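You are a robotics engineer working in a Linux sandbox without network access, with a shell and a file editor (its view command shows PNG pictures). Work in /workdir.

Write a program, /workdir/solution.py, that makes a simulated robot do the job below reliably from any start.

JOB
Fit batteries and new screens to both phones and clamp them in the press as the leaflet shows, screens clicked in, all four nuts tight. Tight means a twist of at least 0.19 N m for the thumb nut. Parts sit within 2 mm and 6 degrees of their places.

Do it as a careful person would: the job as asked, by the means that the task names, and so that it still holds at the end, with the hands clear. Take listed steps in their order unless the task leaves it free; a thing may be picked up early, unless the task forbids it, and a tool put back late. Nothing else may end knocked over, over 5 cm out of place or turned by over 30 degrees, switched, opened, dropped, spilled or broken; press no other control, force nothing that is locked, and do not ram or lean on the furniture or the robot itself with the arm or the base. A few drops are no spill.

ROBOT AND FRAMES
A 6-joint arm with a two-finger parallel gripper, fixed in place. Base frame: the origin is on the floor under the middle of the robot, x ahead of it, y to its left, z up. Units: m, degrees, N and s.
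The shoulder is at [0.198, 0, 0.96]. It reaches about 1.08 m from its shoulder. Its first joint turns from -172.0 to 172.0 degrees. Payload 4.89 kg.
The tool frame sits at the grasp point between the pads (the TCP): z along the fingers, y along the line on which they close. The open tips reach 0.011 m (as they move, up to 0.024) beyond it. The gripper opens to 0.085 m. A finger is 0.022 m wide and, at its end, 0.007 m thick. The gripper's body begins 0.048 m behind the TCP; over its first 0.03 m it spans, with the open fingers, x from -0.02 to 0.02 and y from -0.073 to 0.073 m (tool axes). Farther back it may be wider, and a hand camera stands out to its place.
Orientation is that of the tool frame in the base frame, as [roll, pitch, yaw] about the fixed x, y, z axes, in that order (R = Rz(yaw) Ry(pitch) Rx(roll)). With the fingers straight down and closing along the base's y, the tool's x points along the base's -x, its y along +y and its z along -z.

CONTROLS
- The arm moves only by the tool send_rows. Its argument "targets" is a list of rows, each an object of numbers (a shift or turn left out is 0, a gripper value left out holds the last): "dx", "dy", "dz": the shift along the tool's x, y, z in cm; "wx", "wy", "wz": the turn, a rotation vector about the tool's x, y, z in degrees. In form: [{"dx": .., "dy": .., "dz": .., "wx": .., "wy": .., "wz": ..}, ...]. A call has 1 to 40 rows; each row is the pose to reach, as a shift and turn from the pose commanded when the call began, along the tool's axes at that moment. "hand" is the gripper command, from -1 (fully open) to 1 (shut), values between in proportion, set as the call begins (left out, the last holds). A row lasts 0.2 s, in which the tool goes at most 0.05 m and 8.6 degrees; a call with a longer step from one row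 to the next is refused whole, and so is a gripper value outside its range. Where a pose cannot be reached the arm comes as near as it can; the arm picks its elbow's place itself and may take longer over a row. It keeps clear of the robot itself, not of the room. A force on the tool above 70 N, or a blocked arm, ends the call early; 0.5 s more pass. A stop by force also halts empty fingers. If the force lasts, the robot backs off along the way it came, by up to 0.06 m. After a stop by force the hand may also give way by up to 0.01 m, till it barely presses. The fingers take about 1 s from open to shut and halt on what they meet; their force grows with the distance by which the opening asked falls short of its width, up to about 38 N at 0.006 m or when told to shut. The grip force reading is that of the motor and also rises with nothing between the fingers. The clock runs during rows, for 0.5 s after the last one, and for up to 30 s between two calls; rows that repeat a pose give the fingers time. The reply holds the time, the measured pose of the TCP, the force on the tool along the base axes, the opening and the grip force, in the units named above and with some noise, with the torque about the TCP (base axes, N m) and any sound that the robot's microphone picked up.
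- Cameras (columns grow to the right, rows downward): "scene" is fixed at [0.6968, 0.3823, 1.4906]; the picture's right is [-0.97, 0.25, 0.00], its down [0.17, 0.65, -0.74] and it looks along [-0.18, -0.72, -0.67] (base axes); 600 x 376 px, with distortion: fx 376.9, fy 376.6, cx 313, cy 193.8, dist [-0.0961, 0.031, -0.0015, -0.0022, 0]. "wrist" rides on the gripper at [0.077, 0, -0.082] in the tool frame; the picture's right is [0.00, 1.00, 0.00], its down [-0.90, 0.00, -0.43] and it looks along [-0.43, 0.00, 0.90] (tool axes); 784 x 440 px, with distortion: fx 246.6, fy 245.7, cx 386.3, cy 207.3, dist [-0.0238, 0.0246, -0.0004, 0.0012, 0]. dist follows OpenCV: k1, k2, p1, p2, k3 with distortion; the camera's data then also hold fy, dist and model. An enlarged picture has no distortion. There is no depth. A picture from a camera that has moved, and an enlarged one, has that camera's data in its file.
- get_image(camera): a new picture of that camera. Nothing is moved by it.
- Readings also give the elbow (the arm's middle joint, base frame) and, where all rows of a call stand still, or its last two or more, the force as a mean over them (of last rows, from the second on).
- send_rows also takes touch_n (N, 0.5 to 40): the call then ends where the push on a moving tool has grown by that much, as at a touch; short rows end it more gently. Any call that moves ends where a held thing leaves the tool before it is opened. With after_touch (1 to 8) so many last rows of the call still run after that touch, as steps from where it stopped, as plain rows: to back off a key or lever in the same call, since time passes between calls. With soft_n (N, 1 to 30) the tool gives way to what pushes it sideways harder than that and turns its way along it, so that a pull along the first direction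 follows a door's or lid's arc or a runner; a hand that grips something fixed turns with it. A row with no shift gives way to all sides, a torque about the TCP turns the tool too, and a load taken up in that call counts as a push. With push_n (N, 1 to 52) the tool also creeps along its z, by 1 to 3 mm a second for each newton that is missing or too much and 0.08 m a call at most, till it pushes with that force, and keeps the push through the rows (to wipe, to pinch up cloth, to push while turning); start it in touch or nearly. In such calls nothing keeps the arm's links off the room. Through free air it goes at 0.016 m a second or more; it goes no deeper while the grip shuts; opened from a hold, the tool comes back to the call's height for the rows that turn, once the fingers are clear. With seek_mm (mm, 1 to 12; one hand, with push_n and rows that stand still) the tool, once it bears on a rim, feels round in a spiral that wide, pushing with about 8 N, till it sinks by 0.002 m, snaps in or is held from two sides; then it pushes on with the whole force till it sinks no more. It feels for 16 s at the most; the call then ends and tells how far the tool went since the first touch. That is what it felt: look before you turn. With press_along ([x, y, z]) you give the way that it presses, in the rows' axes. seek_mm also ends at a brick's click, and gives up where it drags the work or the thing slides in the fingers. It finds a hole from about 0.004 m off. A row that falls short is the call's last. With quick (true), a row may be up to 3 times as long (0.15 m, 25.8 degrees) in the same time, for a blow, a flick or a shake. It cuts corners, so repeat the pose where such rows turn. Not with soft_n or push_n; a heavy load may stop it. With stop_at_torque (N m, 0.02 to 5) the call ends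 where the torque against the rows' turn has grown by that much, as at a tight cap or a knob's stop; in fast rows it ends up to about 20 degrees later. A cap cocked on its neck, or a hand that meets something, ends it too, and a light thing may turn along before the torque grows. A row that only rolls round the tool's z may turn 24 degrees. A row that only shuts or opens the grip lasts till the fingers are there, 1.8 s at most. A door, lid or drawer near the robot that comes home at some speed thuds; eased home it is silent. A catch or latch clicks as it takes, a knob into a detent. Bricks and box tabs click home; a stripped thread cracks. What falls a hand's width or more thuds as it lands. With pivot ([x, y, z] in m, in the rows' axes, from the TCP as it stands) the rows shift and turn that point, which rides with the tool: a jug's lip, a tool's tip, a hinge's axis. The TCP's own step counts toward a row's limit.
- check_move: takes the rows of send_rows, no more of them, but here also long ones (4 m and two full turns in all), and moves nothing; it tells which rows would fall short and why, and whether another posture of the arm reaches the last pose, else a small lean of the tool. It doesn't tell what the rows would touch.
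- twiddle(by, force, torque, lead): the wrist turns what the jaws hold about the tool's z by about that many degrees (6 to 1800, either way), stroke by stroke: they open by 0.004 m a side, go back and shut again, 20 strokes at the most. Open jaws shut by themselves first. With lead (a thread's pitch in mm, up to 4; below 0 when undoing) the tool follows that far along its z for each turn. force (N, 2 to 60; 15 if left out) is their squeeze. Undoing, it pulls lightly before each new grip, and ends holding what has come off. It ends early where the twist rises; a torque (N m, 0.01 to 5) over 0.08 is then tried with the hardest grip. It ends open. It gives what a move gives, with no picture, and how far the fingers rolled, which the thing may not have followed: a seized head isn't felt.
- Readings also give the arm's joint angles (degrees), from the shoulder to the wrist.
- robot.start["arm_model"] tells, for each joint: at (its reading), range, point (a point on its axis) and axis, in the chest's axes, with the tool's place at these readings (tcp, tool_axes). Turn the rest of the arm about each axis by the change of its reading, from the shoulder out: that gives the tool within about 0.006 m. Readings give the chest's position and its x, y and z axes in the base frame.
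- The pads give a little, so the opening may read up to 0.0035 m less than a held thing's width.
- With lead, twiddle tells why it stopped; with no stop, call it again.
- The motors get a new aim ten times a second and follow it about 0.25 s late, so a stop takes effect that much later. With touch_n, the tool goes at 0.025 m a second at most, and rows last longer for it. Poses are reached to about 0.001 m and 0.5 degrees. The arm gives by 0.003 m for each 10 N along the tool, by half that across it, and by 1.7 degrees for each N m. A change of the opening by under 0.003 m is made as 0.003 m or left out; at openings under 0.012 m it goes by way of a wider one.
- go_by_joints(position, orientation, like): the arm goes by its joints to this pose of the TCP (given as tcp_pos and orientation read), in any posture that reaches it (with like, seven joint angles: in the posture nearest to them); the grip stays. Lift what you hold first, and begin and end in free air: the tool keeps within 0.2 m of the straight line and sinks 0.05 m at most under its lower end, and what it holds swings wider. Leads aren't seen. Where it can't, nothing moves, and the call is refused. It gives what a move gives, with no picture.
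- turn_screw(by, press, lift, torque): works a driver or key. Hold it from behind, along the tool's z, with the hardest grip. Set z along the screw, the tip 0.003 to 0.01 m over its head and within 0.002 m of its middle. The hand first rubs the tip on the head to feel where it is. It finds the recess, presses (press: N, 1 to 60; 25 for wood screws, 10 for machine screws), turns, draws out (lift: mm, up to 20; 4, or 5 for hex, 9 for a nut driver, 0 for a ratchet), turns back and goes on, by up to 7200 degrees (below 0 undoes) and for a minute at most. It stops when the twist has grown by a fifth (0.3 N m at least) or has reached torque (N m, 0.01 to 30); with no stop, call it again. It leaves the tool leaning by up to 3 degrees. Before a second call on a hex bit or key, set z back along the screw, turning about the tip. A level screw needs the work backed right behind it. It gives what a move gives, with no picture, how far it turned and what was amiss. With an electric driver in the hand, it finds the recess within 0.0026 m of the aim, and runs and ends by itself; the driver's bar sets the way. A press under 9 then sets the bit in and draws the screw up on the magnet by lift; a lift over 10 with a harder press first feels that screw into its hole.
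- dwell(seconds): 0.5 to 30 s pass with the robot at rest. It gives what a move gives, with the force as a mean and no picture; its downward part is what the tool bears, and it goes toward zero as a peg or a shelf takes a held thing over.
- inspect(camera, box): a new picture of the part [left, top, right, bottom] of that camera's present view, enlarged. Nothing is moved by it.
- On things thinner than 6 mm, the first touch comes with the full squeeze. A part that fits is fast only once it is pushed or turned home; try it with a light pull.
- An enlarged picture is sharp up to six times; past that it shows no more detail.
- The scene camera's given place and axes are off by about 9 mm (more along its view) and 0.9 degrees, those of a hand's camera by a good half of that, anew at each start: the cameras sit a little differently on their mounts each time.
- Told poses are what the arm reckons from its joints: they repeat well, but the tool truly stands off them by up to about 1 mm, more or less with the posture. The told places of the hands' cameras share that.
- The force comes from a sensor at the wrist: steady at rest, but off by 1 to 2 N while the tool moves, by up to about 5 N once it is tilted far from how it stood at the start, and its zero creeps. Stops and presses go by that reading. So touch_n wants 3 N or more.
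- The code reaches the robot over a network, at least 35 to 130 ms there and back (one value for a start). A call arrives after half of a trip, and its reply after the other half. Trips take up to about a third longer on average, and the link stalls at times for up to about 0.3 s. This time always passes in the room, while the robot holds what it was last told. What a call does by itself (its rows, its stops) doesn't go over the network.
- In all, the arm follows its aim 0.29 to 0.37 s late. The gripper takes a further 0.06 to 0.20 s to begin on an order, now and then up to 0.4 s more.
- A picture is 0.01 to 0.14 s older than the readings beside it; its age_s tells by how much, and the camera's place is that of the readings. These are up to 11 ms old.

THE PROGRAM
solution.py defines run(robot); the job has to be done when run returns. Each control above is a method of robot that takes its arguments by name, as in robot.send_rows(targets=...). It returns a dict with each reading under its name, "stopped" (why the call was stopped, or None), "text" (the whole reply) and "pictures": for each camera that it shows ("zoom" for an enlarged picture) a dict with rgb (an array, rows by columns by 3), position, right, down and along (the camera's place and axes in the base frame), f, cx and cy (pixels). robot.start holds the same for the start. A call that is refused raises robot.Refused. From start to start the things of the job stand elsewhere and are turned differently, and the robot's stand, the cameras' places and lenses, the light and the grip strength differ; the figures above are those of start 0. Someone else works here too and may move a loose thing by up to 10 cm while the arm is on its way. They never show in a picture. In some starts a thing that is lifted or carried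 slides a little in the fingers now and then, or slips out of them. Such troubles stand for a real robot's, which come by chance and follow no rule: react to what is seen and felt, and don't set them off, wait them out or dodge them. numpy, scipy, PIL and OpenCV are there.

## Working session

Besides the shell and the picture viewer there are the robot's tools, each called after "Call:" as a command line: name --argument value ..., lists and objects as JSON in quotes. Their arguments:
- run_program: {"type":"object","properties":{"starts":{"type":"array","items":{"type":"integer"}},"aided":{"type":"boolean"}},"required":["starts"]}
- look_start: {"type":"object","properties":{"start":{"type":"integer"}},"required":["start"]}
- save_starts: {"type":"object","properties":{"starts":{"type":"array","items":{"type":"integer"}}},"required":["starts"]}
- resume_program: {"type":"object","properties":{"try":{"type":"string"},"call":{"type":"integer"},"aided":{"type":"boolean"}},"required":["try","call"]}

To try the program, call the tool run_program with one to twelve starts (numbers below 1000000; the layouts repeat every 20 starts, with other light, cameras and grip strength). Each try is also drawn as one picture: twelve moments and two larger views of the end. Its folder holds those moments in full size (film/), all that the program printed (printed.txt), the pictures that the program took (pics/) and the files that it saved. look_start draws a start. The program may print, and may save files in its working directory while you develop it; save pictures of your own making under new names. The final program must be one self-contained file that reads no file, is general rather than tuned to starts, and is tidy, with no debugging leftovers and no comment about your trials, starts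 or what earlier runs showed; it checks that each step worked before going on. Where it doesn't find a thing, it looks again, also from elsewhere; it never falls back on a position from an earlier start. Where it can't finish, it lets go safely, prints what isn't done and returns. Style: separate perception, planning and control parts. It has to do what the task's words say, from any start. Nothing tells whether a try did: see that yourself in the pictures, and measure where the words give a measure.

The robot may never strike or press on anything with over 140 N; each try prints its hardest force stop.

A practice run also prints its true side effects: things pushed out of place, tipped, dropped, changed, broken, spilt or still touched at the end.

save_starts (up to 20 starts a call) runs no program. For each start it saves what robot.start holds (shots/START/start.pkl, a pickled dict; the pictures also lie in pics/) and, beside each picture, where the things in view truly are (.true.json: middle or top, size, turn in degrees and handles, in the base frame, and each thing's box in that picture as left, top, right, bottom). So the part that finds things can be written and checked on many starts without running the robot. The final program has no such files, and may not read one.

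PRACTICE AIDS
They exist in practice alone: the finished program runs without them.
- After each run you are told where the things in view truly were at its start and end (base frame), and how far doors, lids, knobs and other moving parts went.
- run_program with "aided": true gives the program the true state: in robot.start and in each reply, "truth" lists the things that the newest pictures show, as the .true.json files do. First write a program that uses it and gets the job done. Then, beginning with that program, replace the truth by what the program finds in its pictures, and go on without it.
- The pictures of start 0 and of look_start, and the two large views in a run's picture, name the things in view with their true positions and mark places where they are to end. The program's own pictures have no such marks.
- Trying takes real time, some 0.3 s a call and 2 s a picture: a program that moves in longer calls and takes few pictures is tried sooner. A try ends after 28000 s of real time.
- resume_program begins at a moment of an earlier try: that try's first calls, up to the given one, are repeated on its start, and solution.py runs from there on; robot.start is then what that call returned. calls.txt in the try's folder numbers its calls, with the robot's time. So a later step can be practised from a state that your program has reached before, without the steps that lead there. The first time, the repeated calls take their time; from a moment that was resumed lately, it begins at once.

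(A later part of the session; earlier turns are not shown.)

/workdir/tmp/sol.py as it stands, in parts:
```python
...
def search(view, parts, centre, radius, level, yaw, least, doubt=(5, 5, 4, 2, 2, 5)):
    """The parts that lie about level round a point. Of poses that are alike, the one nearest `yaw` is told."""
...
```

Call:
run_program --starts '[20,21,22,23,24,25,26,27,28,29,30,31]' --aided true

```text
start 20: the program ran to its end; ended at 1716 s after 693 calls; force stops 0; side effects: none; picture: runs/018_start20/film.png
truly, at the start (base frame, m): gold phone body middle [0.619, -0.244, 0.756], turned -133.0 degrees; slim battery middle [0.774, -0.284, 0.755], turned -133.0 degrees; silicone pad middle [0.74, -0.116, 0.755], turned -133.0 degrees; press plate middle [0.746, -0.365, 0.757], turned -133.0 degrees; washer middle [0.801, -0.226, 0.754], turned -133.0 degrees; washer middle [0.835, -0.19, 0.754], turned -133.0 degrees; blue phone body middle [0.32, -0.531, 0.756], turned -131.0 degrees; slim battery middle [0.375, -0.681, 0.755], turned -131.0 degrees; silicone pad middle [0.205, -0.664, 0.755], turned -131.0 degrees; press plate middle [0.453, -0.645, 0.757], turned -131.0 degrees; white screen middle [0.679, -0.18, 0.754], turned -133.0 degrees; thumb nut middle [0.912, -0.31, 0.752], turned 81.0 degrees; thumb nut middle [0.84, -0.059, 0.747], turned -150.0 degrees; black screen middle [0.263, -0.598, 0.754], turned -131.0 degrees; thumb nut middle [0.665, -0.599, 0.747], turned -140.0 degrees; thumb nut middle [0.44, -0.521, 0.747], turned -152.0 degrees
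truly, at the end (base frame, m): gold phone body middle [0.625, -0.424, 0.757], turned -135.0 degrees; silicone pad middle [0.625, -0.425, 0.765], turned -135.0 degrees; press plate middle [0.625, -0.424, 0.771], turned -135.0 degrees; blue phone body middle [0.551, -0.498, 0.757], turned -135.0 degrees; silicone pad middle [0.551, -0.498, 0.765], turned -135.0 degrees; press plate middle [0.552, -0.499, 0.771], turned -135.0 degrees; washer middle [0.607, -0.553, 0.776], turned -129.0 degrees; white screen middle [0.625, -0.424, 0.761], turned -135.0 degrees; thumb nut middle [0.496, -0.443, 0.785], turned 65.0 degrees; thumb nut middle [0.607, -0.553, 0.784], turned 145.0 degrees; black screen middle [0.551, -0.498, 0.761], turned -135.0 degrees; thumb nut middle [0.68, -0.479, 0.785], turned 67.0 degrees; thumb nut middle [0.57, -0.369, 0.784], turned 158.0 degrees; leaflet middle [0.769, -0.707, 0.873], turned -133.0 degrees; parts board middle [0.335, -0.66, 0.746], turned -131.0 degrees; parts board middle [0.748, -0.246, 0.746], turned -133.0 degrees
18 steps; wall 1760

start 21: the program ran to its end; ended at 230 s after 176 calls; force stops 0; side effects: none; picture: runs/018_start21/film.png
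truly, at the start (base frame, m): gold phone body middle [0.568, -0.23, 0.756], turned -135.0 degrees; slim battery middle [0.722, -0.273, 0.755], turned -135.0 degrees; silicone pad middle [0.691, -0.104, 0.755], turned -135.0 degrees; press plate middle [0.693, -0.353, 0.757], turned -135.0 degrees; washer middle [0.75, -0.216, 0.754], turned -135.0 degrees; washer middle [0.785, -0.18, 0.754], turned -135.0 degrees; blue phone body middle [0.312, -0.469, 0.756], turned -137.0 degrees; slim battery middle [0.351, -0.625, 0.755], turned -137.0 degrees; silicone pad middle [0.184, -0.589, 0.755], turned -137.0 degrees; press plate middle [0.432, -0.597, 0.757], turned -137.0 degrees; washer middle [0.294, -0.651, 0.754], turned -137.0 degrees; washer middle [0.257, -0.685, 0.754], turned -137.0 degrees; white screen middle [0.629, -0.167, 0.754], turned -135.0 degrees; thumb nut middle [0.942, -0.314, 0.747], turned 87.0 degrees; thumb nut middle [0.837, -0.349, 0.747], turned -81.0 degrees; black screen middle [0.248, -0.529, 0.754], turned -137.0 degrees
truly, at the end (base frame, m): gold phone body middle [0.554, -0.424, 0.757], turned -135.0 degrees; slim battery middle [0.547, -0.419, 0.758], turned -135.0 degrees; silicone pad middle [0.691, -0.104, 0.755], turned -135.0 degrees; press plate middle [0.693, -0.353, 0.757], turned -135.0 degrees; washer middle [0.75, -0.216, 0.754], turned -135.0 degrees; washer middle [0.785, -0.18, 0.754], turned -135.0 degrees; blue phone body middle [0.481, -0.498, 0.757], turned -135.0 degrees; slim battery middle [0.475, -0.491, 0.758], turned -135.0 degrees; silicone pad middle [0.184, -0.589, 0.755], turned -137.0 degrees; press plate middle [0.432, -0.597, 0.757], turned -137.0 degrees; washer middle [0.294, -0.651,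 0.754], turned -137.0 degrees; washer middle [0.257, -0.685, 0.754], turned -137.0 degrees; white screen middle [0.574, -0.317, 0.744], turned -139.0 degrees; thumb nut middle [0.942, -0.314, 0.747], turned 87.0 degrees; thumb nut middle [0.837, -0.349, 0.747], turned -81.0 degrees; black screen middle [0.248, -0.529, 0.754], turned -137.0 degrees
FAILED Trouble('the white screen in the gold bay could not be fitted')
4 steps; wall 271

start 22: the program ran to its end; ended at 1019 s after 572 calls; force stops 0; side effects: none; picture: runs/018_start22/film.png
truly, at the start (base frame, m): gold phone body middle [0.48, -0.17, 0.756], turned -137.0 degrees; slim battery middle [0.633, -0.218, 0.755], turned -137.0 degrees; silicone pad middle [0.608, -0.049, 0.755], turned -137.0 degrees; press plate middle [0.6, -0.297, 0.757], turned -137.0 degrees; washer middle [0.663, -0.162, 0.754], turned -137.0 degrees; washer middle [0.699, -0.128, 0.754], turned -137.0 degrees; blue phone body middle [0.226, -0.407, 0.756], turned -131.0 degrees; slim battery middle [0.281, -0.557, 0.755], turned -131.0 degrees; silicone pad middle [0.111, -0.54, 0.755], turned -131.0 degrees; press plate middle [0.359, -0.521, 0.757], turned -131.0 degrees; washer middle [0.227, -0.59, 0.754], turned -131.0 degrees; washer middle [0.194, -0.627, 0.754], turned -131.0 degrees; white screen middle [0.544, -0.109, 0.754], turned -137.0 degrees; thumb nut middle [0.538, -0.474, 0.747], turned 62.0 degrees; thumb nut middle [0.85, -0.231, 0.747], turned 4.0 degrees; black screen middle [0.169, -0.473, 0.754], turned -131.0 degrees
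truly, at the end (base frame, m): gold phone body middle [0.484, -0.354, 0.757], turned -135.0 degrees; silicone pad middle [0.484, -0.354, 0.765], turned -135.0 degrees; press plate middle [0.484, -0.354, 0.773], turned -135.0 degrees; blue phone body middle [0.41, -0.428, 0.757], turned -135.0 degrees; silicone pad middle [0.411, -0.427, 0.765], turned -135.0 degrees; press plate middle [0.41, -0.427, 0.771], turned -135.0 degrees; washer middle [0.466, -0.483, 0.776], turned -126.0 degrees; white screen middle [0.484, -0.354, 0.761], turned -135.0 degrees; thumb nut middle [0.428, -0.298, 0.784], turned -88.0 degrees; thumb nut middle [0.539, -0.409, 0.788], turned -160.0 degrees; black screen middle [0.41, -0.428, 0.761], turned -135.0 degrees; thumb nut middle [0.465, -0.482, 0.791], turned -68.0 degrees; thumb nut middle [0.355, -0.372, 0.791], turned 22.0 degrees; leaflet middle [0.664, -0.612, 0.873], turned -142.0 degrees; parts board middle [0.609, -0.178, 0.746], turned -137.0 degrees; parts board middle [0.24, -0.535, 0.746], turned -131.0 degrees
FAILED Trouble('the nut at the back in the gold bay does not run down')
18 steps; wall 1367

start 23: the program ran to its end; ended at 1894 s after 703 calls; force stops 0; side effects: none; picture: runs/018_start23/film.png
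truly, at the start (base frame, m): gold phone body middle [0.563, -0.031, 0.756], turned -139.0 degrees; slim battery middle [0.713, -0.086, 0.755], turned -139.0 degrees; silicone pad middle [0.696, 0.084, 0.755], turned -139.0 degrees; press plate middle [0.677, -0.163, 0.757], turned -139.0 degrees; washer middle [0.746, -0.032, 0.754], turned -139.0 degrees; washer middle [0.784, 0.001, 0.754], turned -139.0 degrees; blue phone body middle [0.291, -0.292, 0.756], turned -134.0 degrees; slim battery middle [0.338, -0.446, 0.755], turned -134.0 degrees; silicone pad middle [0.169, -0.42, 0.755], turned -134.0 degrees; press plate middle [0.417, -0.413, 0.757], turned -134.0 degrees; washer middle [0.282, -0.475, 0.754], turned -134.0 degrees; white screen middle [0.63, 0.027, 0.754], turned -139.0 degrees; thumb nut middle [0.798, 0.157, 0.747], turned 108.0 degrees; thumb nut middle [0.752, -0.139, 0.752], turned -140.0 degrees; black screen middle [0.23, -0.356, 0.754], turned -134.0 degrees; thumb nut middle [0.177, -0.544, 0.747], turned -167.0 degrees
truly, at the end (base frame, m): gold phone body middle [0.555, -0.213, 0.757], turned -135.0 degrees; silicone pad middle [0.555, -0.212, 0.764], turned -135.0 degrees; press plate middle [0.555, -0.212, 0.771], turned -135.0 degrees; blue phone body middle [0.481, -0.286, 0.757], turned -135.0 degrees; silicone pad middle [0.481, -0.286, 0.764], turned -135.0 degrees; press plate middle [0.481, -0.286, 0.771], turned -135.0 degrees; washer middle [0.536, -0.341, 0.776], turned -133.0 degrees; white screen middle [0.555, -0.213, 0.761], turned -135.0 degrees; thumb nut middle [0.536, -0.341, 0.784], turned 22.0 degrees; thumb nut middle [0.609, -0.267, 0.784], turned 120.0 degrees; black screen middle [0.481, -0.286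, 0.761], turned -135.0 degrees; thumb nut middle [0.426, -0.231, 0.784], turned 104.0 degrees; thumb nut middle [0.499, -0.157, 0.784], turned -156.0 degrees; leaflet middle [0.727, -0.482, 0.873], turned -142.0 degrees; parts board middle [0.298, -0.422, 0.746], turned -134.0 degrees; parts board middle [0.691, -0.045, 0.746], turned -139.0 degrees
18 steps; wall 1932

start 24: the program ran to its end; ended at 391 s after 320 calls; force stops 0; side effects: none; picture: runs/018_start24/film.png
truly, at the start (base frame, m): gold phone body middle [0.63, -0.172, 0.756], turned -135.0 degrees; slim battery middle [0.784, -0.216, 0.755], turned -135.0 degrees; silicone pad middle [0.754, -0.047, 0.755], turned -135.0 degrees; press plate middle [0.754, -0.296, 0.757], turned -135.0 degrees; washer middle [0.812, -0.159, 0.754], turned -135.0 degrees; washer middle [0.848, -0.124, 0.754], turned -135.0 degrees; blue phone body middle [0.37, -0.432, 0.756], turned -135.0 degrees; slim battery middle [0.414, -0.586, 0.755], turned -135.0 degrees; silicone pad middle [0.245, -0.556, 0.755], turned -135.0 degrees; press plate middle [0.494, -0.556, 0.757], turned -135.0 degrees; washer middle [0.357, -0.614, 0.754], turned -135.0 degrees; washer middle [0.322, -0.65, 0.754], turned -135.0 degrees; white screen middle [0.692, -0.11, 0.754], turned -135.0 degrees; thumb nut middle [0.983, -0.301, 0.747], turned 38.0 degrees; thumb nut middle [0.994, -0.166, 0.747], turned -31.0 degrees; black screen middle [0.308, -0.494, 0.754], turned -135.0 degrees
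truly, at the end (base frame, m): gold phone body middle [0.625, -0.354, 0.757], turned -135.0 degrees; silicone pad middle [0.625, -0.354, 0.765], turned -135.0 degrees; press plate middle [0.624, -0.354, 0.771], turned -135.0 degrees; washer middle [0.812, -0.159, 0.754], turned -135.0 degrees; washer middle [0.848, -0.124, 0.754], turned -135.0 degrees; blue phone body middle [0.552, -0.426, 0.757], turned -135.0 degrees; silicone pad middle [0.552, -0.426, 0.765], turned -135.0 degrees; press plate middle [0.518, -0.489, 0.754], turned -135.0 degrees; washer middle [0.356, -0.615, 0.754], turned -135.0 degrees; washer middle [0.32, -0.651, 0.754], turned -135.0 degrees; white screen middle [0.625, -0.354, 0.761], turned -135.0 degrees; thumb nut middle [0.983, -0.301, 0.747], turned 38.0 degrees; thumb nut middle [0.994, -0.166, 0.747], turned -31.0 degrees; black screen middle [0.552, -0.426, 0.761], turned -135.0 degrees; thumb nut middle [0.163, -0.659, 0.747], turned -134.0 degrees; thumb nut middle [0.204, -0.453, 0.747], turned -123.0 degrees
FAILED Trouble('the plate in the blue bay could not be fitted')
9 steps; wall 449

start 25: the program ran to its end; ended at 1836 s after 743 calls; force stops 0; side effects: none; picture: runs/018_start25/film.png
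truly, at the start (base frame, m): gold phone body middle [0.618, -0.099, 0.756], turned -137.0 degrees; slim battery middle [0.771, -0.148, 0.755], turned -137.0 degrees; silicone pad middle [0.746, 0.022, 0.755], turned -137.0 degrees; press plate middle [0.738, -0.227, 0.757], turned -137.0 degrees; washer middle [0.8, -0.092, 0.754], turned -137.0 degrees; washer middle [0.837, -0.057, 0.754], turned -137.0 degrees; blue phone body middle [0.384, -0.333, 0.756], turned -138.0 degrees; slim battery middle [0.419, -0.489, 0.755], turned -138.0 degrees; silicone pad middle [0.253, -0.45, 0.755], turned -138.0 degrees; press plate middle [0.501, -0.463, 0.757], turned -138.0 degrees; washer middle [0.361, -0.514, 0.754], turned -138.0 degrees; washer middle [0.324, -0.548, 0.754], turned -138.0 degrees; white screen middle [0.682, -0.039, 0.754], turned -137.0 degrees; thumb nut middle [0.96, -0.25, 0.747], turned -17.0 degrees; thumb nut middle [0.854, -0.197, 0.752], turned -45.0 degrees; black screen middle [0.318, -0.392, 0.754], turned -138.0 degrees
truly, at the end (base frame, m): gold phone body middle [0.625, -0.283, 0.757], turned -135.0 degrees; silicone pad middle [0.625, -0.283, 0.765], turned -135.0 degrees; press plate middle [0.625, -0.284, 0.771], turned -135.0 degrees; blue phone body middle [0.552, -0.357, 0.757], turned -135.0 degrees; silicone pad middle [0.552, -0.357, 0.764], turned -135.0 degrees; press plate middle [0.552, -0.357, 0.771], turned -135.0 degrees; washer middle [0.606, -0.411, 0.776], turned -145.0 degrees; white screen middle [0.625, -0.283, 0.761], turned -135.0 degrees; thumb nut middle [0.68, -0.338, 0.785], turned -48.0 degrees; thumb nut middle [0.57, -0.228, 0.785], turned -44.0 degrees; black screen middle [0.552, -0.357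, 0.761], turned -135.0 degrees; thumb nut middle [0.496, -0.301, 0.784], turned -74.0 degrees; thumb nut middle [0.607, -0.412, 0.784], turned 116.0 degrees; leaflet middle [0.771, -0.517, 0.873], turned -132.0 degrees; parts board middle [0.382, -0.462, 0.746], turned -138.0 degrees; parts board middle [0.747, -0.108, 0.746], turned -137.0 degrees
18 steps; wall 1927

start 26: the program ran to its end; ended at 719 s after 542 calls; force stops 0; side effects: none; picture: runs/018_start26/film.png
truly, at the start (base frame, m): gold phone body middle [0.586, -0.105, 0.756], turned -135.0 degrees; slim battery middle [0.739, -0.15, 0.755], turned -135.0 degrees; silicone pad middle [0.711, 0.018, 0.755], turned -135.0 degrees; press plate middle [0.708, -0.23, 0.757], turned -135.0 degrees; washer middle [0.768, -0.094, 0.754], turned -135.0 degrees; washer middle [0.804, -0.059, 0.754], turned -135.0 degrees; blue phone body middle [0.37, -0.337, 0.756], turned -137.0 degrees; slim battery middle [0.408, -0.493, 0.755], turned -137.0 degrees; silicone pad middle [0.241, -0.457, 0.755], turned -137.0 degrees; press plate middle [0.489, -0.466, 0.757], turned -137.0 degrees; washer middle [0.35, -0.519, 0.754], turned -137.0 degrees; washer middle [0.314, -0.553, 0.754], turned -137.0 degrees; white screen middle [0.648, -0.044, 0.754], turned -135.0 degrees; thumb nut middle [0.826, -0.178, 0.752], turned 81.0 degrees; thumb nut middle [0.848, 0.087, 0.747], turned 126.0 degrees; black screen middle [0.306, -0.397, 0.754], turned -137.0 degrees
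truly, at the end (base frame, m): gold phone body middle [0.59, -0.248, 0.757], turned -135.0 degrees; silicone pad middle [0.59, -0.248, 0.765], turned -135.0 degrees; press plate middle [0.59, -0.248, 0.771], turned -135.0 degrees; washer middle [0.55, -0.163, 0.762], turned -47.0 degrees; washer middle [0.534, -0.193, 0.776], turned -140.0 degrees; blue phone body middle [0.516, -0.322, 0.757], turned -135.0 degrees; silicone pad middle [0.516, -0.321, 0.765], turned -135.0 degrees; press plate middle [0.517, -0.322, 0.771], turned -135.0 degrees; washer middle [0.644, -0.303, 0.776], turned -139.0 degrees; washer middle [0.461, -0.266, 0.776], turned -138.0 degrees; white screen middle [0.59, -0.248, 0.761], turned -135.0 degrees; thumb nut middle [0.826, -0.178, 0.752], turned 81.0 degrees; thumb nut middle [0.848, 0.087, 0.747], turned 126.0 degrees; black screen middle [0.516, -0.322, 0.761], turned -135.0 degrees; thumb nut middle [0.447, -0.625, 0.752], turned 141.0 degrees; thumb nut middle [0.27, -0.606, 0.747], turned 137.0 degrees
FAILED Trouble('no washer was found')
13 steps; wall 771

start 27: the program ran to its end; ended at 1795 s after 692 calls; force stops 0; side effects: none; picture: runs/018_start27/film.png
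truly, at the start (base frame, m): gold phone body middle [0.613, -0.061, 0.756], turned -139.0 degrees; slim battery middle [0.763, -0.116, 0.755], turned -139.0 degrees; silicone pad middle [0.746, 0.054, 0.755], turned -139.0 degrees; press plate middle [0.727, -0.194, 0.757], turned -139.0 degrees; washer middle [0.834, -0.03, 0.754], turned -139.0 degrees; blue phone body middle [0.366, -0.314, 0.756], turned -135.0 degrees; slim battery middle [0.408, -0.469, 0.755], turned -135.0 degrees; silicone pad middle [0.24, -0.438, 0.755], turned -135.0 degrees; press plate middle [0.488, -0.439, 0.757], turned -135.0 degrees; washer middle [0.316, -0.532, 0.754], turned -135.0 degrees; white screen middle [0.679, -0.004, 0.754], turned -139.0 degrees; thumb nut middle [0.684, -0.314, 0.747], turned -96.0 degrees; thumb nut middle [0.867, 0.119, 0.747], turned -31.0 degrees; black screen middle [0.303, -0.376, 0.754], turned -135.0 degrees; thumb nut middle [0.15, -0.582, 0.747], turned -68.0 degrees; thumb nut middle [0.203, -0.528, 0.747], turned 86.0 degrees
truly, at the end (base frame, m): gold phone body middle [0.59, -0.248, 0.757], turned -135.0 degrees; silicone pad middle [0.59, -0.248, 0.764], turned -135.0 degrees; press plate middle [0.59, -0.248, 0.771], turned -135.0 degrees; washer middle [0.534, -0.193, 0.776], turned -141.0 degrees; press plate middle [0.517, -0.322, 0.771], turned -135.0 degrees; washer middle [0.572, -0.376, 0.776], turned -135.0 degrees; white screen middle [0.59, -0.248, 0.761], turned -135.0 degrees; thumb nut middle [0.535, -0.192, 0.784], turned -177.0 degrees; thumb nut middle [0.645, -0.303, 0.784], turned -162.0 degrees; thumb nut middle [0.571, -0.376, 0.785], turned -78.0 degrees; thumb nut middle [0.461, -0.266, 0.785], turned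 74.0 degrees; leaflet middle [0.682, -0.563, 0.873], turned -132.0 degrees; parts board middle [0.37, -0.444, 0.746], turned -135.0 degrees; parts board middle [0.741, -0.076, 0.746], turned -139.0 degrees
18 steps; wall 1817

start 28: the program ran to its end; ended at 648 s after 511 calls; force stops 0; side effects: none; picture: runs/018_start28/film.png
truly, at the start (base frame, m): gold phone body middle [0.491, -0.159, 0.756], turned -144.0 degrees; slim battery middle [0.636, -0.227, 0.755], turned -144.0 degrees; silicone pad middle [0.634, -0.056, 0.755], turned -144.0 degrees; press plate middle [0.593, -0.301, 0.757], turned -144.0 degrees; washer middle [0.673, -0.176, 0.754], turned -144.0 degrees; washer middle [0.714, -0.147, 0.754], turned -144.0 degrees; blue phone body middle [0.271, -0.443, 0.756], turned -140.0 degrees; slim battery middle [0.3, -0.601, 0.755], turned -140.0 degrees; silicone pad middle [0.135, -0.555, 0.755], turned -140.0 degrees; press plate middle [0.382, -0.578, 0.757], turned -140.0 degrees; washer middle [0.241, -0.624, 0.754], turned -140.0 degrees; washer middle [0.202, -0.656, 0.754], turned -140.0 degrees; white screen middle [0.563, -0.107, 0.754], turned -144.0 degrees; thumb nut middle [0.746, -0.011, 0.747], turned -23.0 degrees; thumb nut middle [0.694, -0.22, 0.752], turned 121.0 degrees; black screen middle [0.203, -0.499, 0.754], turned -140.0 degrees
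truly, at the end (base frame, m): gold phone body middle [0.484, -0.353, 0.757], turned -135.0 degrees; press plate middle [0.484, -0.353, 0.771], turned -135.0 degrees; washer middle [0.429, -0.298, 0.776], turned -146.0 degrees; washer middle [0.429, -0.298, 0.778], turned -146.0 degrees; blue phone body middle [0.41, -0.427, 0.757], turned -135.0 degrees; silicone pad middle [0.41, -0.427, 0.765], turned -135.0 degrees; press plate middle [0.41, -0.427, 0.771], turned -135.0 degrees; washer middle [0.354, -0.372, 0.776], turned -142.0 degrees; white screen middle [0.484, -0.353, 0.761], turned -135.0 degrees; thumb nut middle [0.694, -0.22, 0.752], turned 121.0 degrees; black screen middle [0.41, -0.427, 0.761], turned -136.0 degrees; thumb nut middle [0.066, -0.646, 0.747], turned -137.0 degrees; thumb nut middle [0.411, -0.764, 0.747], turned 74.0 degrees; parts board middle [0.618, -0.185, 0.746], turned -144.0 degrees; leaflet middle [0.7, -0.585, 0.873], turned -137.0 degrees; parts board middle [0.263, -0.573, 0.746], turned -140.0 degrees
FAILED Trouble('no washer was found')
13 steps; wall 690

start 29: the program ran to its end; ended at 514 s after 390 calls; force stops 0; side effects: none; picture: runs/018_start29/film.png
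truly, at the start (base frame, m): gold phone body middle [0.597, -0.245, 0.756], turned -133.0 degrees; slim battery middle [0.753, -0.282, 0.755], turned -133.0 degrees; silicone pad middle [0.716, -0.116, 0.755], turned -133.0 degrees; press plate middle [0.726, -0.364, 0.757], turned -133.0 degrees; washer middle [0.779, -0.225, 0.754], turned -133.0 degrees; washer middle [0.813, -0.188, 0.754], turned -133.0 degrees; blue phone body middle [0.339, -0.444, 0.756], turned -134.0 degrees; slim battery middle [0.385, -0.598, 0.755], turned -134.0 degrees; silicone pad middle [0.216, -0.57, 0.755], turned -134.0 degrees; press plate middle [0.464, -0.566, 0.757], turned -134.0 degrees; washer middle [0.328, -0.626, 0.754], turned -134.0 degrees; washer middle [0.293, -0.662, 0.754], turned -134.0 degrees; white screen middle [0.657, -0.18, 0.754], turned -133.0 degrees; thumb nut middle [0.697, -0.503, 0.747], turned -168.0 degrees; thumb nut middle [0.81, -0.015, 0.747], turned 124.0 degrees; black screen middle [0.277, -0.507, 0.754], turned -134.0 degrees
truly, at the end (base frame, m): gold phone body middle [0.59, -0.389, 0.757], turned -135.0 degrees; silicone pad middle [0.591, -0.388, 0.765], turned -135.0 degrees; press plate middle [0.59, -0.388, 0.773], turned -135.0 degrees; washer middle [0.532, -0.292, 0.741], turned 28.0 degrees; washer middle [0.813, -0.188, 0.754], turned -133.0 degrees; blue phone body middle [0.516, -0.462, 0.757], turned -135.0 degrees; silicone pad middle [0.517, -0.461, 0.765], turned -135.0 degrees; press plate middle [0.516, -0.461, 0.773], turned -135.0 degrees; washer middle [0.328, -0.626, 0.754], turned -134.0 degrees; washer middle [0.293, -0.662, 0.754], turned -134.0 degrees; white screen middle [0.59, -0.389, 0.761],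 turned -135.0 degrees; thumb nut middle [0.697, -0.503, 0.747], turned -168.0 degrees; thumb nut middle [0.81, -0.015, 0.747], turned 124.0 degrees; black screen middle [0.516, -0.462, 0.761], turned -135.0 degrees; thumb nut middle [0.37, -0.844, 0.747], turned 53.0 degrees; thumb nut middle [0.469, -0.735, 0.747], turned 5.0 degrees
FAILED Trouble('the washer at the front in the gold bay could not be fitted')
10 steps; wall 565

start 30: the program ran to its end; ended at 1818 s after 739 calls; force stops 0; side effects: none; picture: runs/018_start30/film.png
truly, at the start (base frame, m): gold phone body middle [0.617, -0.02, 0.756], turned -139.0 degrees; slim battery middle [0.767, -0.075, 0.755], turned -139.0 degrees; silicone pad middle [0.75, 0.095, 0.755], turned -139.0 degrees; press plate middle [0.73, -0.153, 0.757], turned -139.0 degrees; washer middle [0.8, -0.021, 0.754], turned -139.0 degrees; washer middle [0.838, 0.011, 0.754], turned -139.0 degrees; blue phone body middle [0.32, -0.318, 0.756], turned -131.0 degrees; slim battery middle [0.375, -0.469, 0.755], turned -131.0 degrees; silicone pad middle [0.205, -0.451, 0.755], turned -131.0 degrees; press plate middle [0.452, -0.433, 0.757], turned -131.0 degrees; washer middle [0.32, -0.501, 0.754], turned -131.0 degrees; washer middle [0.288, -0.539, 0.754], turned -131.0 degrees; white screen middle [0.684, 0.038, 0.754], turned -139.0 degrees; thumb nut middle [0.886, -0.116, 0.752], turned -151.0 degrees; thumb nut middle [0.848, -0.152, 0.752], turned -5.0 degrees; black screen middle [0.262, -0.385, 0.754], turned -131.0 degrees
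truly, at the end (base frame, m): gold phone body middle [0.59, -0.247, 0.757], turned -135.0 degrees; silicone pad middle [0.59, -0.247, 0.765], turned -135.0 degrees; press plate middle [0.589, -0.247, 0.771], turned -135.0 degrees; blue phone body middle [0.516, -0.322, 0.757], turned -135.0 degrees; silicone pad middle [0.517, -0.322, 0.765], turned -135.0 degrees; press plate middle [0.516, -0.322, 0.771], turned -135.0 degrees; washer middle [0.571, -0.377, 0.776], turned -115.0 degrees; white screen middle [0.59, -0.247, 0.761], turned -135.0 degrees; thumb nut middle [0.645, -0.303, 0.785], turned -75.0 degrees; thumb nut middle [0.535, -0.192, 0.784], turned -67.0 degrees; black screen middle [0.516, -0.322, 0.761], turned -135.0 degrees; thumb nut middle [0.461, -0.266, 0.784], turned -170.0 degrees; thumb nut middle [0.571, -0.376, 0.784], turned -116.0 degrees; leaflet middle [0.815, -0.438, 0.873], turned -142.0 degrees; parts board middle [0.334, -0.447, 0.746], turned -131.0 degrees; parts board middle [0.745, -0.035, 0.746], turned -139.0 degrees
18 steps; wall 1872

start 31: the program ran to its end; ended at 1724 s after 677 calls; force stops 0; side effects: none; picture: runs/018_start31/film.png
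truly, at the start (base frame, m): gold phone body middle [0.632, -0.027, 0.756], turned -141.0 degrees; slim battery middle [0.781, -0.087, 0.755], turned -141.0 degrees; silicone pad middle [0.769, 0.084, 0.755], turned -141.0 degrees; press plate middle [0.743, -0.163, 0.757], turned -141.0 degrees; washer middle [0.815, -0.033, 0.754], turned -141.0 degrees; washer middle [0.854, -0.002, 0.754], turned -141.0 degrees; blue phone body middle [0.351, -0.28, 0.756], turned -136.0 degrees; slim battery middle [0.393, -0.435, 0.755], turned -136.0 degrees; silicone pad middle [0.225, -0.403, 0.755], turned -136.0 degrees; press plate middle [0.474, -0.405, 0.757], turned -136.0 degrees; washer middle [0.336, -0.462, 0.754], turned -136.0 degrees; washer middle [0.301, -0.497, 0.754], turned -136.0 degrees; white screen middle [0.701, 0.028, 0.754], turned -141.0 degrees; thumb nut middle [0.852, -0.14, 0.752], turned 107.0 degrees; thumb nut middle [0.841, 0.134, 0.747], turned -9.0 degrees; black screen middle [0.288, -0.341, 0.754], turned -136.0 degrees
truly, at the end (base frame, m): gold phone body middle [0.625, -0.213, 0.757], turned -135.0 degrees; silicone pad middle [0.625, -0.212, 0.765], turned -135.0 degrees; press plate middle [0.625, -0.212, 0.771], turned -135.0 degrees; blue phone body middle [0.552, -0.286, 0.757], turned -135.0 degrees; press plate middle [0.551, -0.286, 0.771], turned -135.0 degrees; washer middle [0.607, -0.341, 0.776], turned -136.0 degrees; white screen middle [0.625, -0.213, 0.761], turned -135.0 degrees; thumb nut middle [0.57, -0.157, 0.785], turned 100.0 degrees; thumb nut middle [0.68, -0.267, 0.785], turned -11.0 degrees; black screen middle [0.552, -0.286, 0.761], turned -135.0 degrees; thumb nut middle [0.607, -0.341, 0.784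], turned -73.0 degrees; thumb nut middle [0.496, -0.231, 0.784], turned 178.0 degrees; leaflet middle [0.74, -0.534, 0.873], turned -138.0 degrees; parts board middle [0.355, -0.409, 0.746], turned -136.0 degrees; parts board middle [0.761, -0.046, 0.746], turned -141.0 degrees
18 steps; wall 1793
```

```bash
cd /workdir && cat > tmp/ano.py <<'E'
import sys,re,glob
lim=int(sys.argv[2]) if len(sys.argv)>2 else 14
for d in sorted(glob.glob('runs/'+sys.argv[1]+'*')):
    out=[]; cur=''; nlow=0; L=open(d+'/trace.txt').read().split('\n'); call=''
    for k,l in enumerate(L):
        m=re.match(r'    #(\d+)',l)
        if m: call=m.group(1)
        if l.startswith('> place'): nlow=0
        if l.startswith('> '): cur=l[2:].split(' #')[0][:26]
        if l.startswith('> measure_hold'):
            nlow+=1
            if nlow==2: out.append(f'#{call} RETRY {cur}')
        if '!!' in l and 'touch' not in l.split('!!')[1] and 'rolled' not in l and 'heard: snap' not in l: out.append(f"#{call} {cur}: {l.split(' p[')[1].split(']')[0]} {l.split('!!')[1][:70]}")
        if re.match(r'< (pick|look_closely|inspect_step).*: None',l): out.append(f'#{call} '+l[2:].split(':')[0][:40]+' None')
        if l.startswith('INJECT') or l.startswith('NOTE'): out.append(f'#{call} '+l[:100])
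        if re.match(r'< (place|click).*: False',l): out.append(f'#{call} '+l[2:].split(':')[0][:40]+' False')
    print('==',d[5:],open(d+'/printed.txt').read().strip().replace('\n',' | ')[-150:])
    for o in out[:lim]: print('  ',o)
    if len(out)>lim: print('   ...',len(out))
E
python tmp/ano.py 018 9
```

```text
== 018_start20 18 steps; wall 1760
   #17 calibrate : 38.  53.2 91.1  out of reach, approached as far as the arm can: row 6 (row 6: joint 3
   #335 RETRY measure_hold washer
   #513 turn_nut nut at the back i: -51.1  77.6  75.8  stopped in row 2: the held thing left the tool; the commanded pose is
   #524 turn_nut nut at the front : -52.3 -77.6  74.   stopped in row 2: the held thing left the tool; the commanded pose is
   #530 turn_nut nut at the back i: -51.1  79.1  75.3  stopped in row 2: the held thing left the tool; the commanded pose is
   #536 turn_nut nut at the front : -52.4 -77.9  75.8  stopped in row 2: the held thing left the tool; the commanded pose is
   #548 turn_nut nut at the front : -52.4 -78.1  75.5  stopped in row 2: the held thing left the tool; the commanded pose is
   #554 turn_nut nut at the back i: -51.2  78.8  74.8  stopped in row 2: the held thing left the tool; the commanded pose is
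   #560 turn_nut nut at the front : -52.3 -77.6  75.1  stopped in row 2: the held thing left the tool; the commanded pose is
   ... 10
== 018_start21 FAILED Trouble('the white screen in the gold bay could not be fitted') | 4 steps; wall 271
   #134 place white screen in the : -102.4  -27.2   67.8  stopped in row 6: the held thing left the tool; the commanded pose is
   #134 place white screen in the gold bay False
   #143 pick white screen None
   #153 pick white screen None
   #163 pick white screen None
   #173 pick white screen None
== 018_start22 FAILED Trouble('the nut at the back in the gold bay does not run down') | 18 steps; wall 1367
   #264 RETRY measure_hold plate
   #436 RETRY measure_hold nut
   #453 pick nut None
   #525 turn_nut nut at the back i: -53.1  78.3  81.8  stopped in row 2: the held thing left the tool; the commanded pose is
   #533 turn_nut nut at the back i: -53.3  76.9  80.4  stopped in row 2: the held thing left the tool; the commanded pose is
   #541 turn_nut nut at the back i: -53.4  77.8  80.3  stopped in row 2: the held thing left the tool; the commanded pose is
   #548 turn_nut nut at the back i: -53.6  78.1  80.4  stopped in row 2: the held thing left the tool; the commanded pose is
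   #555 turn_nut nut at the back i: -53.1  78.3  80.4  stopped in row 2: the held thing left the tool; the commanded pose is
   #558 nut_height nut at the back: -52.6  77.9  75.8  heard: pop
   ... 12
== 018_start23 18 steps; wall 1932
   #71 place blue phone body in t: 51.9  0.3 68.   stopped in row 6: the held thing left the tool; the commanded pose is
   #71 place blue phone body in the blue bay False
   #528 turn_nut nut at the front : -51.  -78.8  74.7  stopped in row 2: the held thing left the tool; the commanded pose is
   #650 turn_nut nut at the front :  52.9 -78.5  74.9  stopped in row 2: the held thing left the tool; the commanded pose is
== 018_start24 FAILED Trouble('the plate in the blue bay could not be fitted') | 9 steps; wall 449
   #264 place plate in the blue ba: 52.6  0.6 68.1  stopped in row 5: the held thing left the tool; the commanded pose is
   #264 place plate in the blue bay False
   #268 look_closely plate None
   #287 pick plate None
   #297 pick plate None
   #307 pick plate None
   #317 pick plate None
== 018_start25 18 steps; wall 1927
   #266 RETRY measure_hold plate
   #339 RETRY measure_hold washer
   #373 RETRY measure_hold washer
   #476 RETRY measure_hold nut
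   #690 turn_nut nut at the front :  51.3 -78.4  74.4  stopped in row 2: the held thing left the tool; the commanded pose is
== 018_start26 FAILED Trouble('no washer was found') | 13 steps; wall 771
   #264 RETRY measure_hold plate
   #291 RETRY measure_hold washer
   #331 inspect_step washer at the front in the  None
   #352 RETRY measure_hold washer
   #419 look_closely washer None
   #424 look_closely washer None
   #447 pick washer: -71.9 -70.2  48.   stopped in row 3: the held thing left the tool; the commanded pose is
   #448 pick washer None
   #453 look_closely washer None
   ... 17
== 018_start27 18 steps; wall 1817
   #521 turn_nut nut at the front : -52.2 -78.6  74.4  stopped in row 2: the held thing left the tool; the commanded pose is
== 018_start28 FAILED Trouble('no washer was found') | 13 steps; wall 690
   #90 pick battery: -249.2   19.8   34.7  stopped in row 3: the held thing left the tool; the commanded pose is
   #90 pick battery None
   #273 place plate in the blue ba: 179.   87.4  68.1  stopped in row 2: the held thing left the tool; the commanded pose is
   #273 place plate in the blue bay False
   #318 inspect_step washer at the front in the  None
   #322 look_closely washer None
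   #347 look_closely washer None
   #407 look_closely washer None
   #411 look_closely washer None
   ... 22
== 018_start29 FAILED Trouble('the washer at the front in the gold bay could not be fitted') | 10 steps; wall 565
   #70 place blue phone body in t:  165.7 -136.9   68.4  stopped in row 2: the held thing left the tool; the commanded pose is
   #70 place blue phone body in the blue bay False
   #259 RETRY measure_hold plate
   #291 RETRY measure_hold plate
   #317 RETRY measure_hold washer
   #348 inspect_step washer at the front in the  None
   #357 pick washer None
   #367 pick washer None
   #377 pick washer None
   ... 10
== 018_start30 18 steps; wall 1872
   #50 pick gold phone body: -233.7 -140.6   31.8  stopped in row 4: the held thing left the tool; the commanded pose is
   #50 pick gold phone body None
   #274 place plate in the blue ba: 175.8  33.1  69.   stopped in row 2: the held thing left the tool; the commanded pose is
   #274 place plate in the blue bay False
   #419 pick nut None
   #576 turn_nut nut at the front : -52.7 -78.3  74.6  stopped in row 2: the held thing left the tool; the commanded pose is
   #582 turn_nut nut at the back i: -52.   77.9  74.4  stopped in row 2: the held thing left the tool; the commanded pose is
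   #588 turn_nut nut at the front : -52.7 -77.9  74.8  stopped in row 2: the held thing left the tool; the commanded pose is
   #594 turn_nut nut at the back i: -51.7  78.2  74.4  stopped in row 2: the held thing left the tool; the commanded pose is
   ... 11
== 018_start31 18 steps; wall 1793
   #221 place pad in the blue bay:  365.1 -148.9   67.7  stopped in row 2: the held thing left the tool; the commanded pose is
   #221 place pad in the blue bay False
   #624 turn_nut nut at the front :  51.7 -78.4  74.3  stopped in row 2: the held thing left the tool; the commanded pose is
```

```bash
cd /workdir && show(){ grep -E -B$3 -A$4 "^    #$2 " runs/018_start$1/trace.txt | grep '^    #' | grep -v picture | sed 's/the commanded pose is now the measured one//; s/T-\?0.0[0-9]* //' | cut -c1-200; echo; }; show 21 134 7 0; show 23 71 7 0; show 24 264 7 0; show 28 90 5 0; show 28 273 7 0; show 30 50 5 0; show 31 221 7 0; python - <<'E'
import re,glob
# in-hand truth changes per carry
for d in sorted(glob.glob('runs/018*')):
    last=None; ev=[]
    for l in open(d+'/trace.txt'):
        if l.startswith('> pick'): last=None
        m=re.search(r'#(\d+).*\| (\S+).*?\[(.*?)\] t(\d+)',l)
        if m and 'touch_n' not in l:
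            v=[float(x) for x in m.group(3).split()]+[float(m.group(4))]
            if last and (max(abs(a-b) for a,b in zip(v,last))>1.5): ev.append((m.group(1),m.group(2),last,v))
            last=v
    print(d[-2:],ev)
E
```

```text
    #130 176.3 send {'hand': -0.27} p[-287.3 -127.3   18.1] F[ 0.3 -0.2  0.9] gap 58.0/24.6 | white  [ 1.  0. 17.] t0
    #132 177.7 send {} p[-287.1 -127.6   29.9] F[-0.3  0.6 -0.2] gap 58.0/24.8 | white  [ 1. -0. 17.] t0
    #133 178.9 send {} p[-287.6 -127.2   68.6] F[-0.2  0.  -0.8] gap 58.0/24.7 | white  [ 1. -0. 17.] t0
    #134 180.7 send {} p[-102.4  -27.2   67.8] F[ 0.  -0.7  0.3] gap 54.4/0.0 !! stopped in row 6: the held thing left the tool; 

    #67 103.2 send {'hand': -0.27} p[ 191.6 -129.2   20.1] F[0.  0.2 1. ] gap 58.0/18.0 | blue p [ 2. -1. 17.] t0
    #69 105.0 send {} p[ 191.7 -129.4   31.7] F[-0.3  0.1 -1. ] gap 58.0/18.6 | blue p [ 1. -0. 18.] t0
    #70 106.2 send {} p[ 191.3 -129.7   68. ] F[ 0.2  0.1 -0.3] gap 58.0/18.3 | blue p [ 2. -0. 18.] t0
    #71 108.3 send {} p[51.9  0.3 68. ] F[0.1 0.  0.3] gap 53.6/0.1 !! stopped in row 6: the held thing left the tool; 

    #260 323.5 send {'hand': -0.13} p[183.6  49.3  18.6] F[-0.2  0.3  0.8] gap 55.9/38.3 | press  [-0. -0. 15.] t0
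    #262 325.0 send {} p[184.3  49.8  31.1] F[ 0.   0.6 -2.4] gap 55.9/37.7 | press  [ 0.  0. 16.] t0
    #263 326.0 send {} p[184.   49.5  67.7] F[-0.4  0.2 -2.4] gap 55.9/38.4 | press  [ 0.  0. 16.] t0
    #264 327.4 send {} p[52.6  0.6 68.1] F[-0.1 -0.2 -0.4] gap 45.6/0.1 !! stopped in row 5: the held thing left the tool; 

    #86 119.0 send {} p[-249.2   19.8   29.4] F[ 0.  -0.2  0.2] gap 46.5/0.0
    #87 120.4 send {'touch_n': 5.0} p[-249.    20.    22.4] F[ 0.  -0.3  0.3] gap 46.5/0.1
    #88 122.1 send {'hand': 0.3} p[-249.    20.    22.5] F[ 0.  -0.3  0.3] gap 33.9/20.0 | slim b [ 0.  0. 21.] t0
    #90 123.7 send {} p[-249.2   19.8   34.7] F[-0.1 -0.3 -0.8] gap 27.6/0.1 !! stopped in row 3: the held thing left the tool; 

    #269 348.5 send {'touch_n': 5.0} p[178.7  87.1  18.6] F[ 0.5 -0.2  0.1] gap 68.3/0.0
    #270 350.2 send {'hand': -0.13} p[178.9  87.1  18.8] F[ 0.4 -0.   0.6] gap 56.0/36.1 | press  [ 0.  0. 15.] t0
    #272 351.8 send {} p[179.   87.2  30.8] F[ 0.6  0.1 -2.6] gap 56.0/35.5 | press  [ 0.  0. 15.] t0
    #273 353.0 send {} p[179.   87.4  68.1] F[ 0.9 -0.5 -0.3] gap 47.9/0.1 !! stopped in row 2: the held thing left the tool; 

    #46 71.4 send {} p[-233.7 -140.3   29.1] F[0.4 0.7 0.4] gap 70.3/0.2
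    #47 73.1 send {'touch_n': 5.0} p[-233.8 -140.4   19.7] F[-0.1  0.2 -0.3] gap 70.3/0.0
    #48 74.9 send {'hand': -0.27} p[-233.8 -140.4   19.7] F[ 0.2  0.2 -0.1] gap 58.0/17.6 | gold p [ 1. -0. 15.] t0
    #50 76.6 send {} p[-233.7 -140.6   31.8] F[-0.2  0.6 -0.2] gap 54.0/0.1 !! stopped in row 4: the held thing left the tool; 

    #217 280.8 send {'touch_n': 5.0} p[ 365.  -149.    19.8] F[0.2 0.1 0. ] gap 66.1/0.0
    #218 282.5 send {'hand': -0.17} p[ 365. -149.   20.] F[0.2 0.1 0. ] gap 54.0/14.1 | silico [-1. -0. 18.] t0
    #220 284.0 send {} p[ 364.9 -148.9   31.8] F[ 0.6 -0.2 -0.9] gap 54.0/15.4 | silico [-1. -0. 18.] t0
    #221 285.0 send {} p[ 365.1 -148.9   67.7] F[ 0.1 -0.3 -0.6] gap 50.4/0.0 !! stopped in row 2: the held thing left the tool; 

20 [('201', 'white', [1.0, 0.0, 17.0, 0.0], [1.0, 0.0, 26.0, 0.0]), ('222', 'black', [1.0, -0.0, 17.0, 0.0], [2.0, -0.0, 27.0, 0.0]), ('512', 'thumb', [2.0, -0.0, 22.0, 0.0], [-0.0, 0.0, 21.0, 0.0]), ('542', 'thumb', [0.0, 0.0, 20.0, 0.0], [-1.0, -0.0, 29.0, 0.0]), ('553', 'thumb', [-1.0, -0.0, 29.0, 0.0], [1.0, -0.0, 19.0, 0.0])]
21 [('71', 'blue', [0.0, 0.0, 17.0, 0.0], [0.0, -1.0, 19.0, 1.0])]
22 [('198', 'white', [1.0, 0.0, 17.0, 0.0], [1.0, 0.0, 27.0, 0.0]), ('219', 'black', [1.0, 1.0, 18.0, 0.0], [1.0, -1.0, 27.0, 0.0])]
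23 [('146', 'white', [0.0, -1.0, 17.0, 0.0], [2.0, -1.0, 18.0, 0.0]), ('207', 'white', [2.0, -0.0, 19.0, 0.0], [1.0, -2.0, 29.0, 0.0]), ('228', 'black', [2.0, -1.0, 18.0, 0.0], [1.0, -1.0, 27.0, 0.0]), ('450', 'thumb', [-0.0, -1.0, 22.0, 0.0], [2.0, -1.0, 22.0, 0.0])]
24 [('133', 'white', [1.0, -0.0, 17.0, 0.0], [-1.0, -0.0, 18.0, 0.0])]
25 [('200', 'white', [1.0, 0.0, 17.0, 0.0], [1.0, -0.0, 27.0, 0.0]), ('220', 'silico', [-0.0, 0.0, 18.0, 0.0], [0.0, -0.0, 16.0, 0.0]), ('221', 'black', [0.0, -0.0, 16.0, 0.0], [1.0, -0.0, 27.0, 0.0]), ('343', 'washer', [-0.0, 0.0, 20.0, 1.0], [1.0, 0.0, 20.0, 3.0]), ('347', 'washer', [0.0, -0.0, 20.0, 3.0], [1.0, 0.0, 20.0, 9.0]), ('373', 'washer', [0.0, 0.0, 20.0, 0.0], [-0.0, 0.0, 19.0, 5.0]), ('377', 'washer', [-0.0, 0.0, 19.0, 5.0], [0.0, 0.0, 19.0, 12.0]), ('379', 'washer', [0.0, 0.0, 19.0, 12.0], [0.0, -0.0, 19.0, 5.0]), ('381', 'washer', [0.0, -0.0, 19.0, 5.0], [1.0, 0.0, 19.0, 2.0]), ('389', 'washer', [0.0, 0.0, 19.0, 2.0], [0.0, 0.0, 19.0, 5.0]), ('393', 'washer', [1.0, 0.0, 19.0, 5.0], [1.0, -0.0, 19.0, 1.0])]
26 [('291', 'washer', [0.0, -0.0, 20.0, 0.0], [1.0, -0.0, 18.0, 35.0]), ('299', 'washer', [0.0, 0.0, 19.0, 36.0], [0.0, -0.0, 17.0, 38.0]), ('319', 'washer', [1.0, -0.0, 17.0, 39.0], [0.0, -0.0, 18.0, 34.0]), ('352', 'washer', [0.0, -1.0, 20.0, 0.0], [0.0, -1.0, 20.0, 13.0]), ('354', 'washer', [0.0, -1.0, 20.0, 13.0], [1.0, -0.0, 19.0, 6.0]), ('356', 'washer', [1.0, -0.0, 19.0, 6.0], [0.0, -0.0, 20.0, 10.0]), ('358', 'washer', [0.0, -0.0, 20.0, 10.0], [1.0, -0.0, 19.0, 3.0]), ('360', 'washer', [1.0, -0.0, 19.0, 3.0], [1.0, -0.0, 18.0, 26.0]), ('362', 'washer', [1.0, -0.0, 18.0, 26.0], [0.0, -0.0, 18.0, 11.0]), ('364', 'washer', [0.0, -0.0, 18.0, 11.0], [1.0, 0.0, 17.0, 8.0]), ('366', 'washer', [1.0, 0.0, 17.0, 8.0], [1.0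, 0.0, 18.0, 4.0])]
27 [('201', 'silico', [1.0, -1.0, 18.0, 0.0], [1.0, 1.0, 18.0, 0.0])]
28 []
29 [('317', 'washer', [2.0, 0.0, 21.0, 0.0], [2.0, 0.0, 20.0, 2.0]), ('325', 'washer', [1.0, 0.0, 19.0, 3.0], [1.0, -0.0, 20.0, 5.0]), ('341', 'washer', [2.0, 1.0, 19.0, 6.0], [1.0, -0.0, 19.0, 12.0])]
30 [('587', 'thumb', [-1.0, -1.0, 20.0, 0.0], [0.0, 1.0, 21.0, 0.0]), ('593', 'thumb', [0.0, 1.0, 21.0, 0.0], [-1.0, -1.0, 20.0, 0.0]), ('599', 'thumb', [-1.0, -1.0, 20.0, 0.0], [-0.0, 1.0, 22.0, 0.0]), ('605', 'thumb', [-0.0, 1.0, 22.0, 0.0], [0.0, -0.0, 20.0, 0.0])]
31 [('49', 'gold', [-1.0, -0.0, 17.0, 0.0], [-1.0, -0.0, 19.0, 1.0]), ('71', 'blue', [0.0, -1.0, 16.0, 0.0], [0.0, -1.0, 21.0, 1.0])]
```

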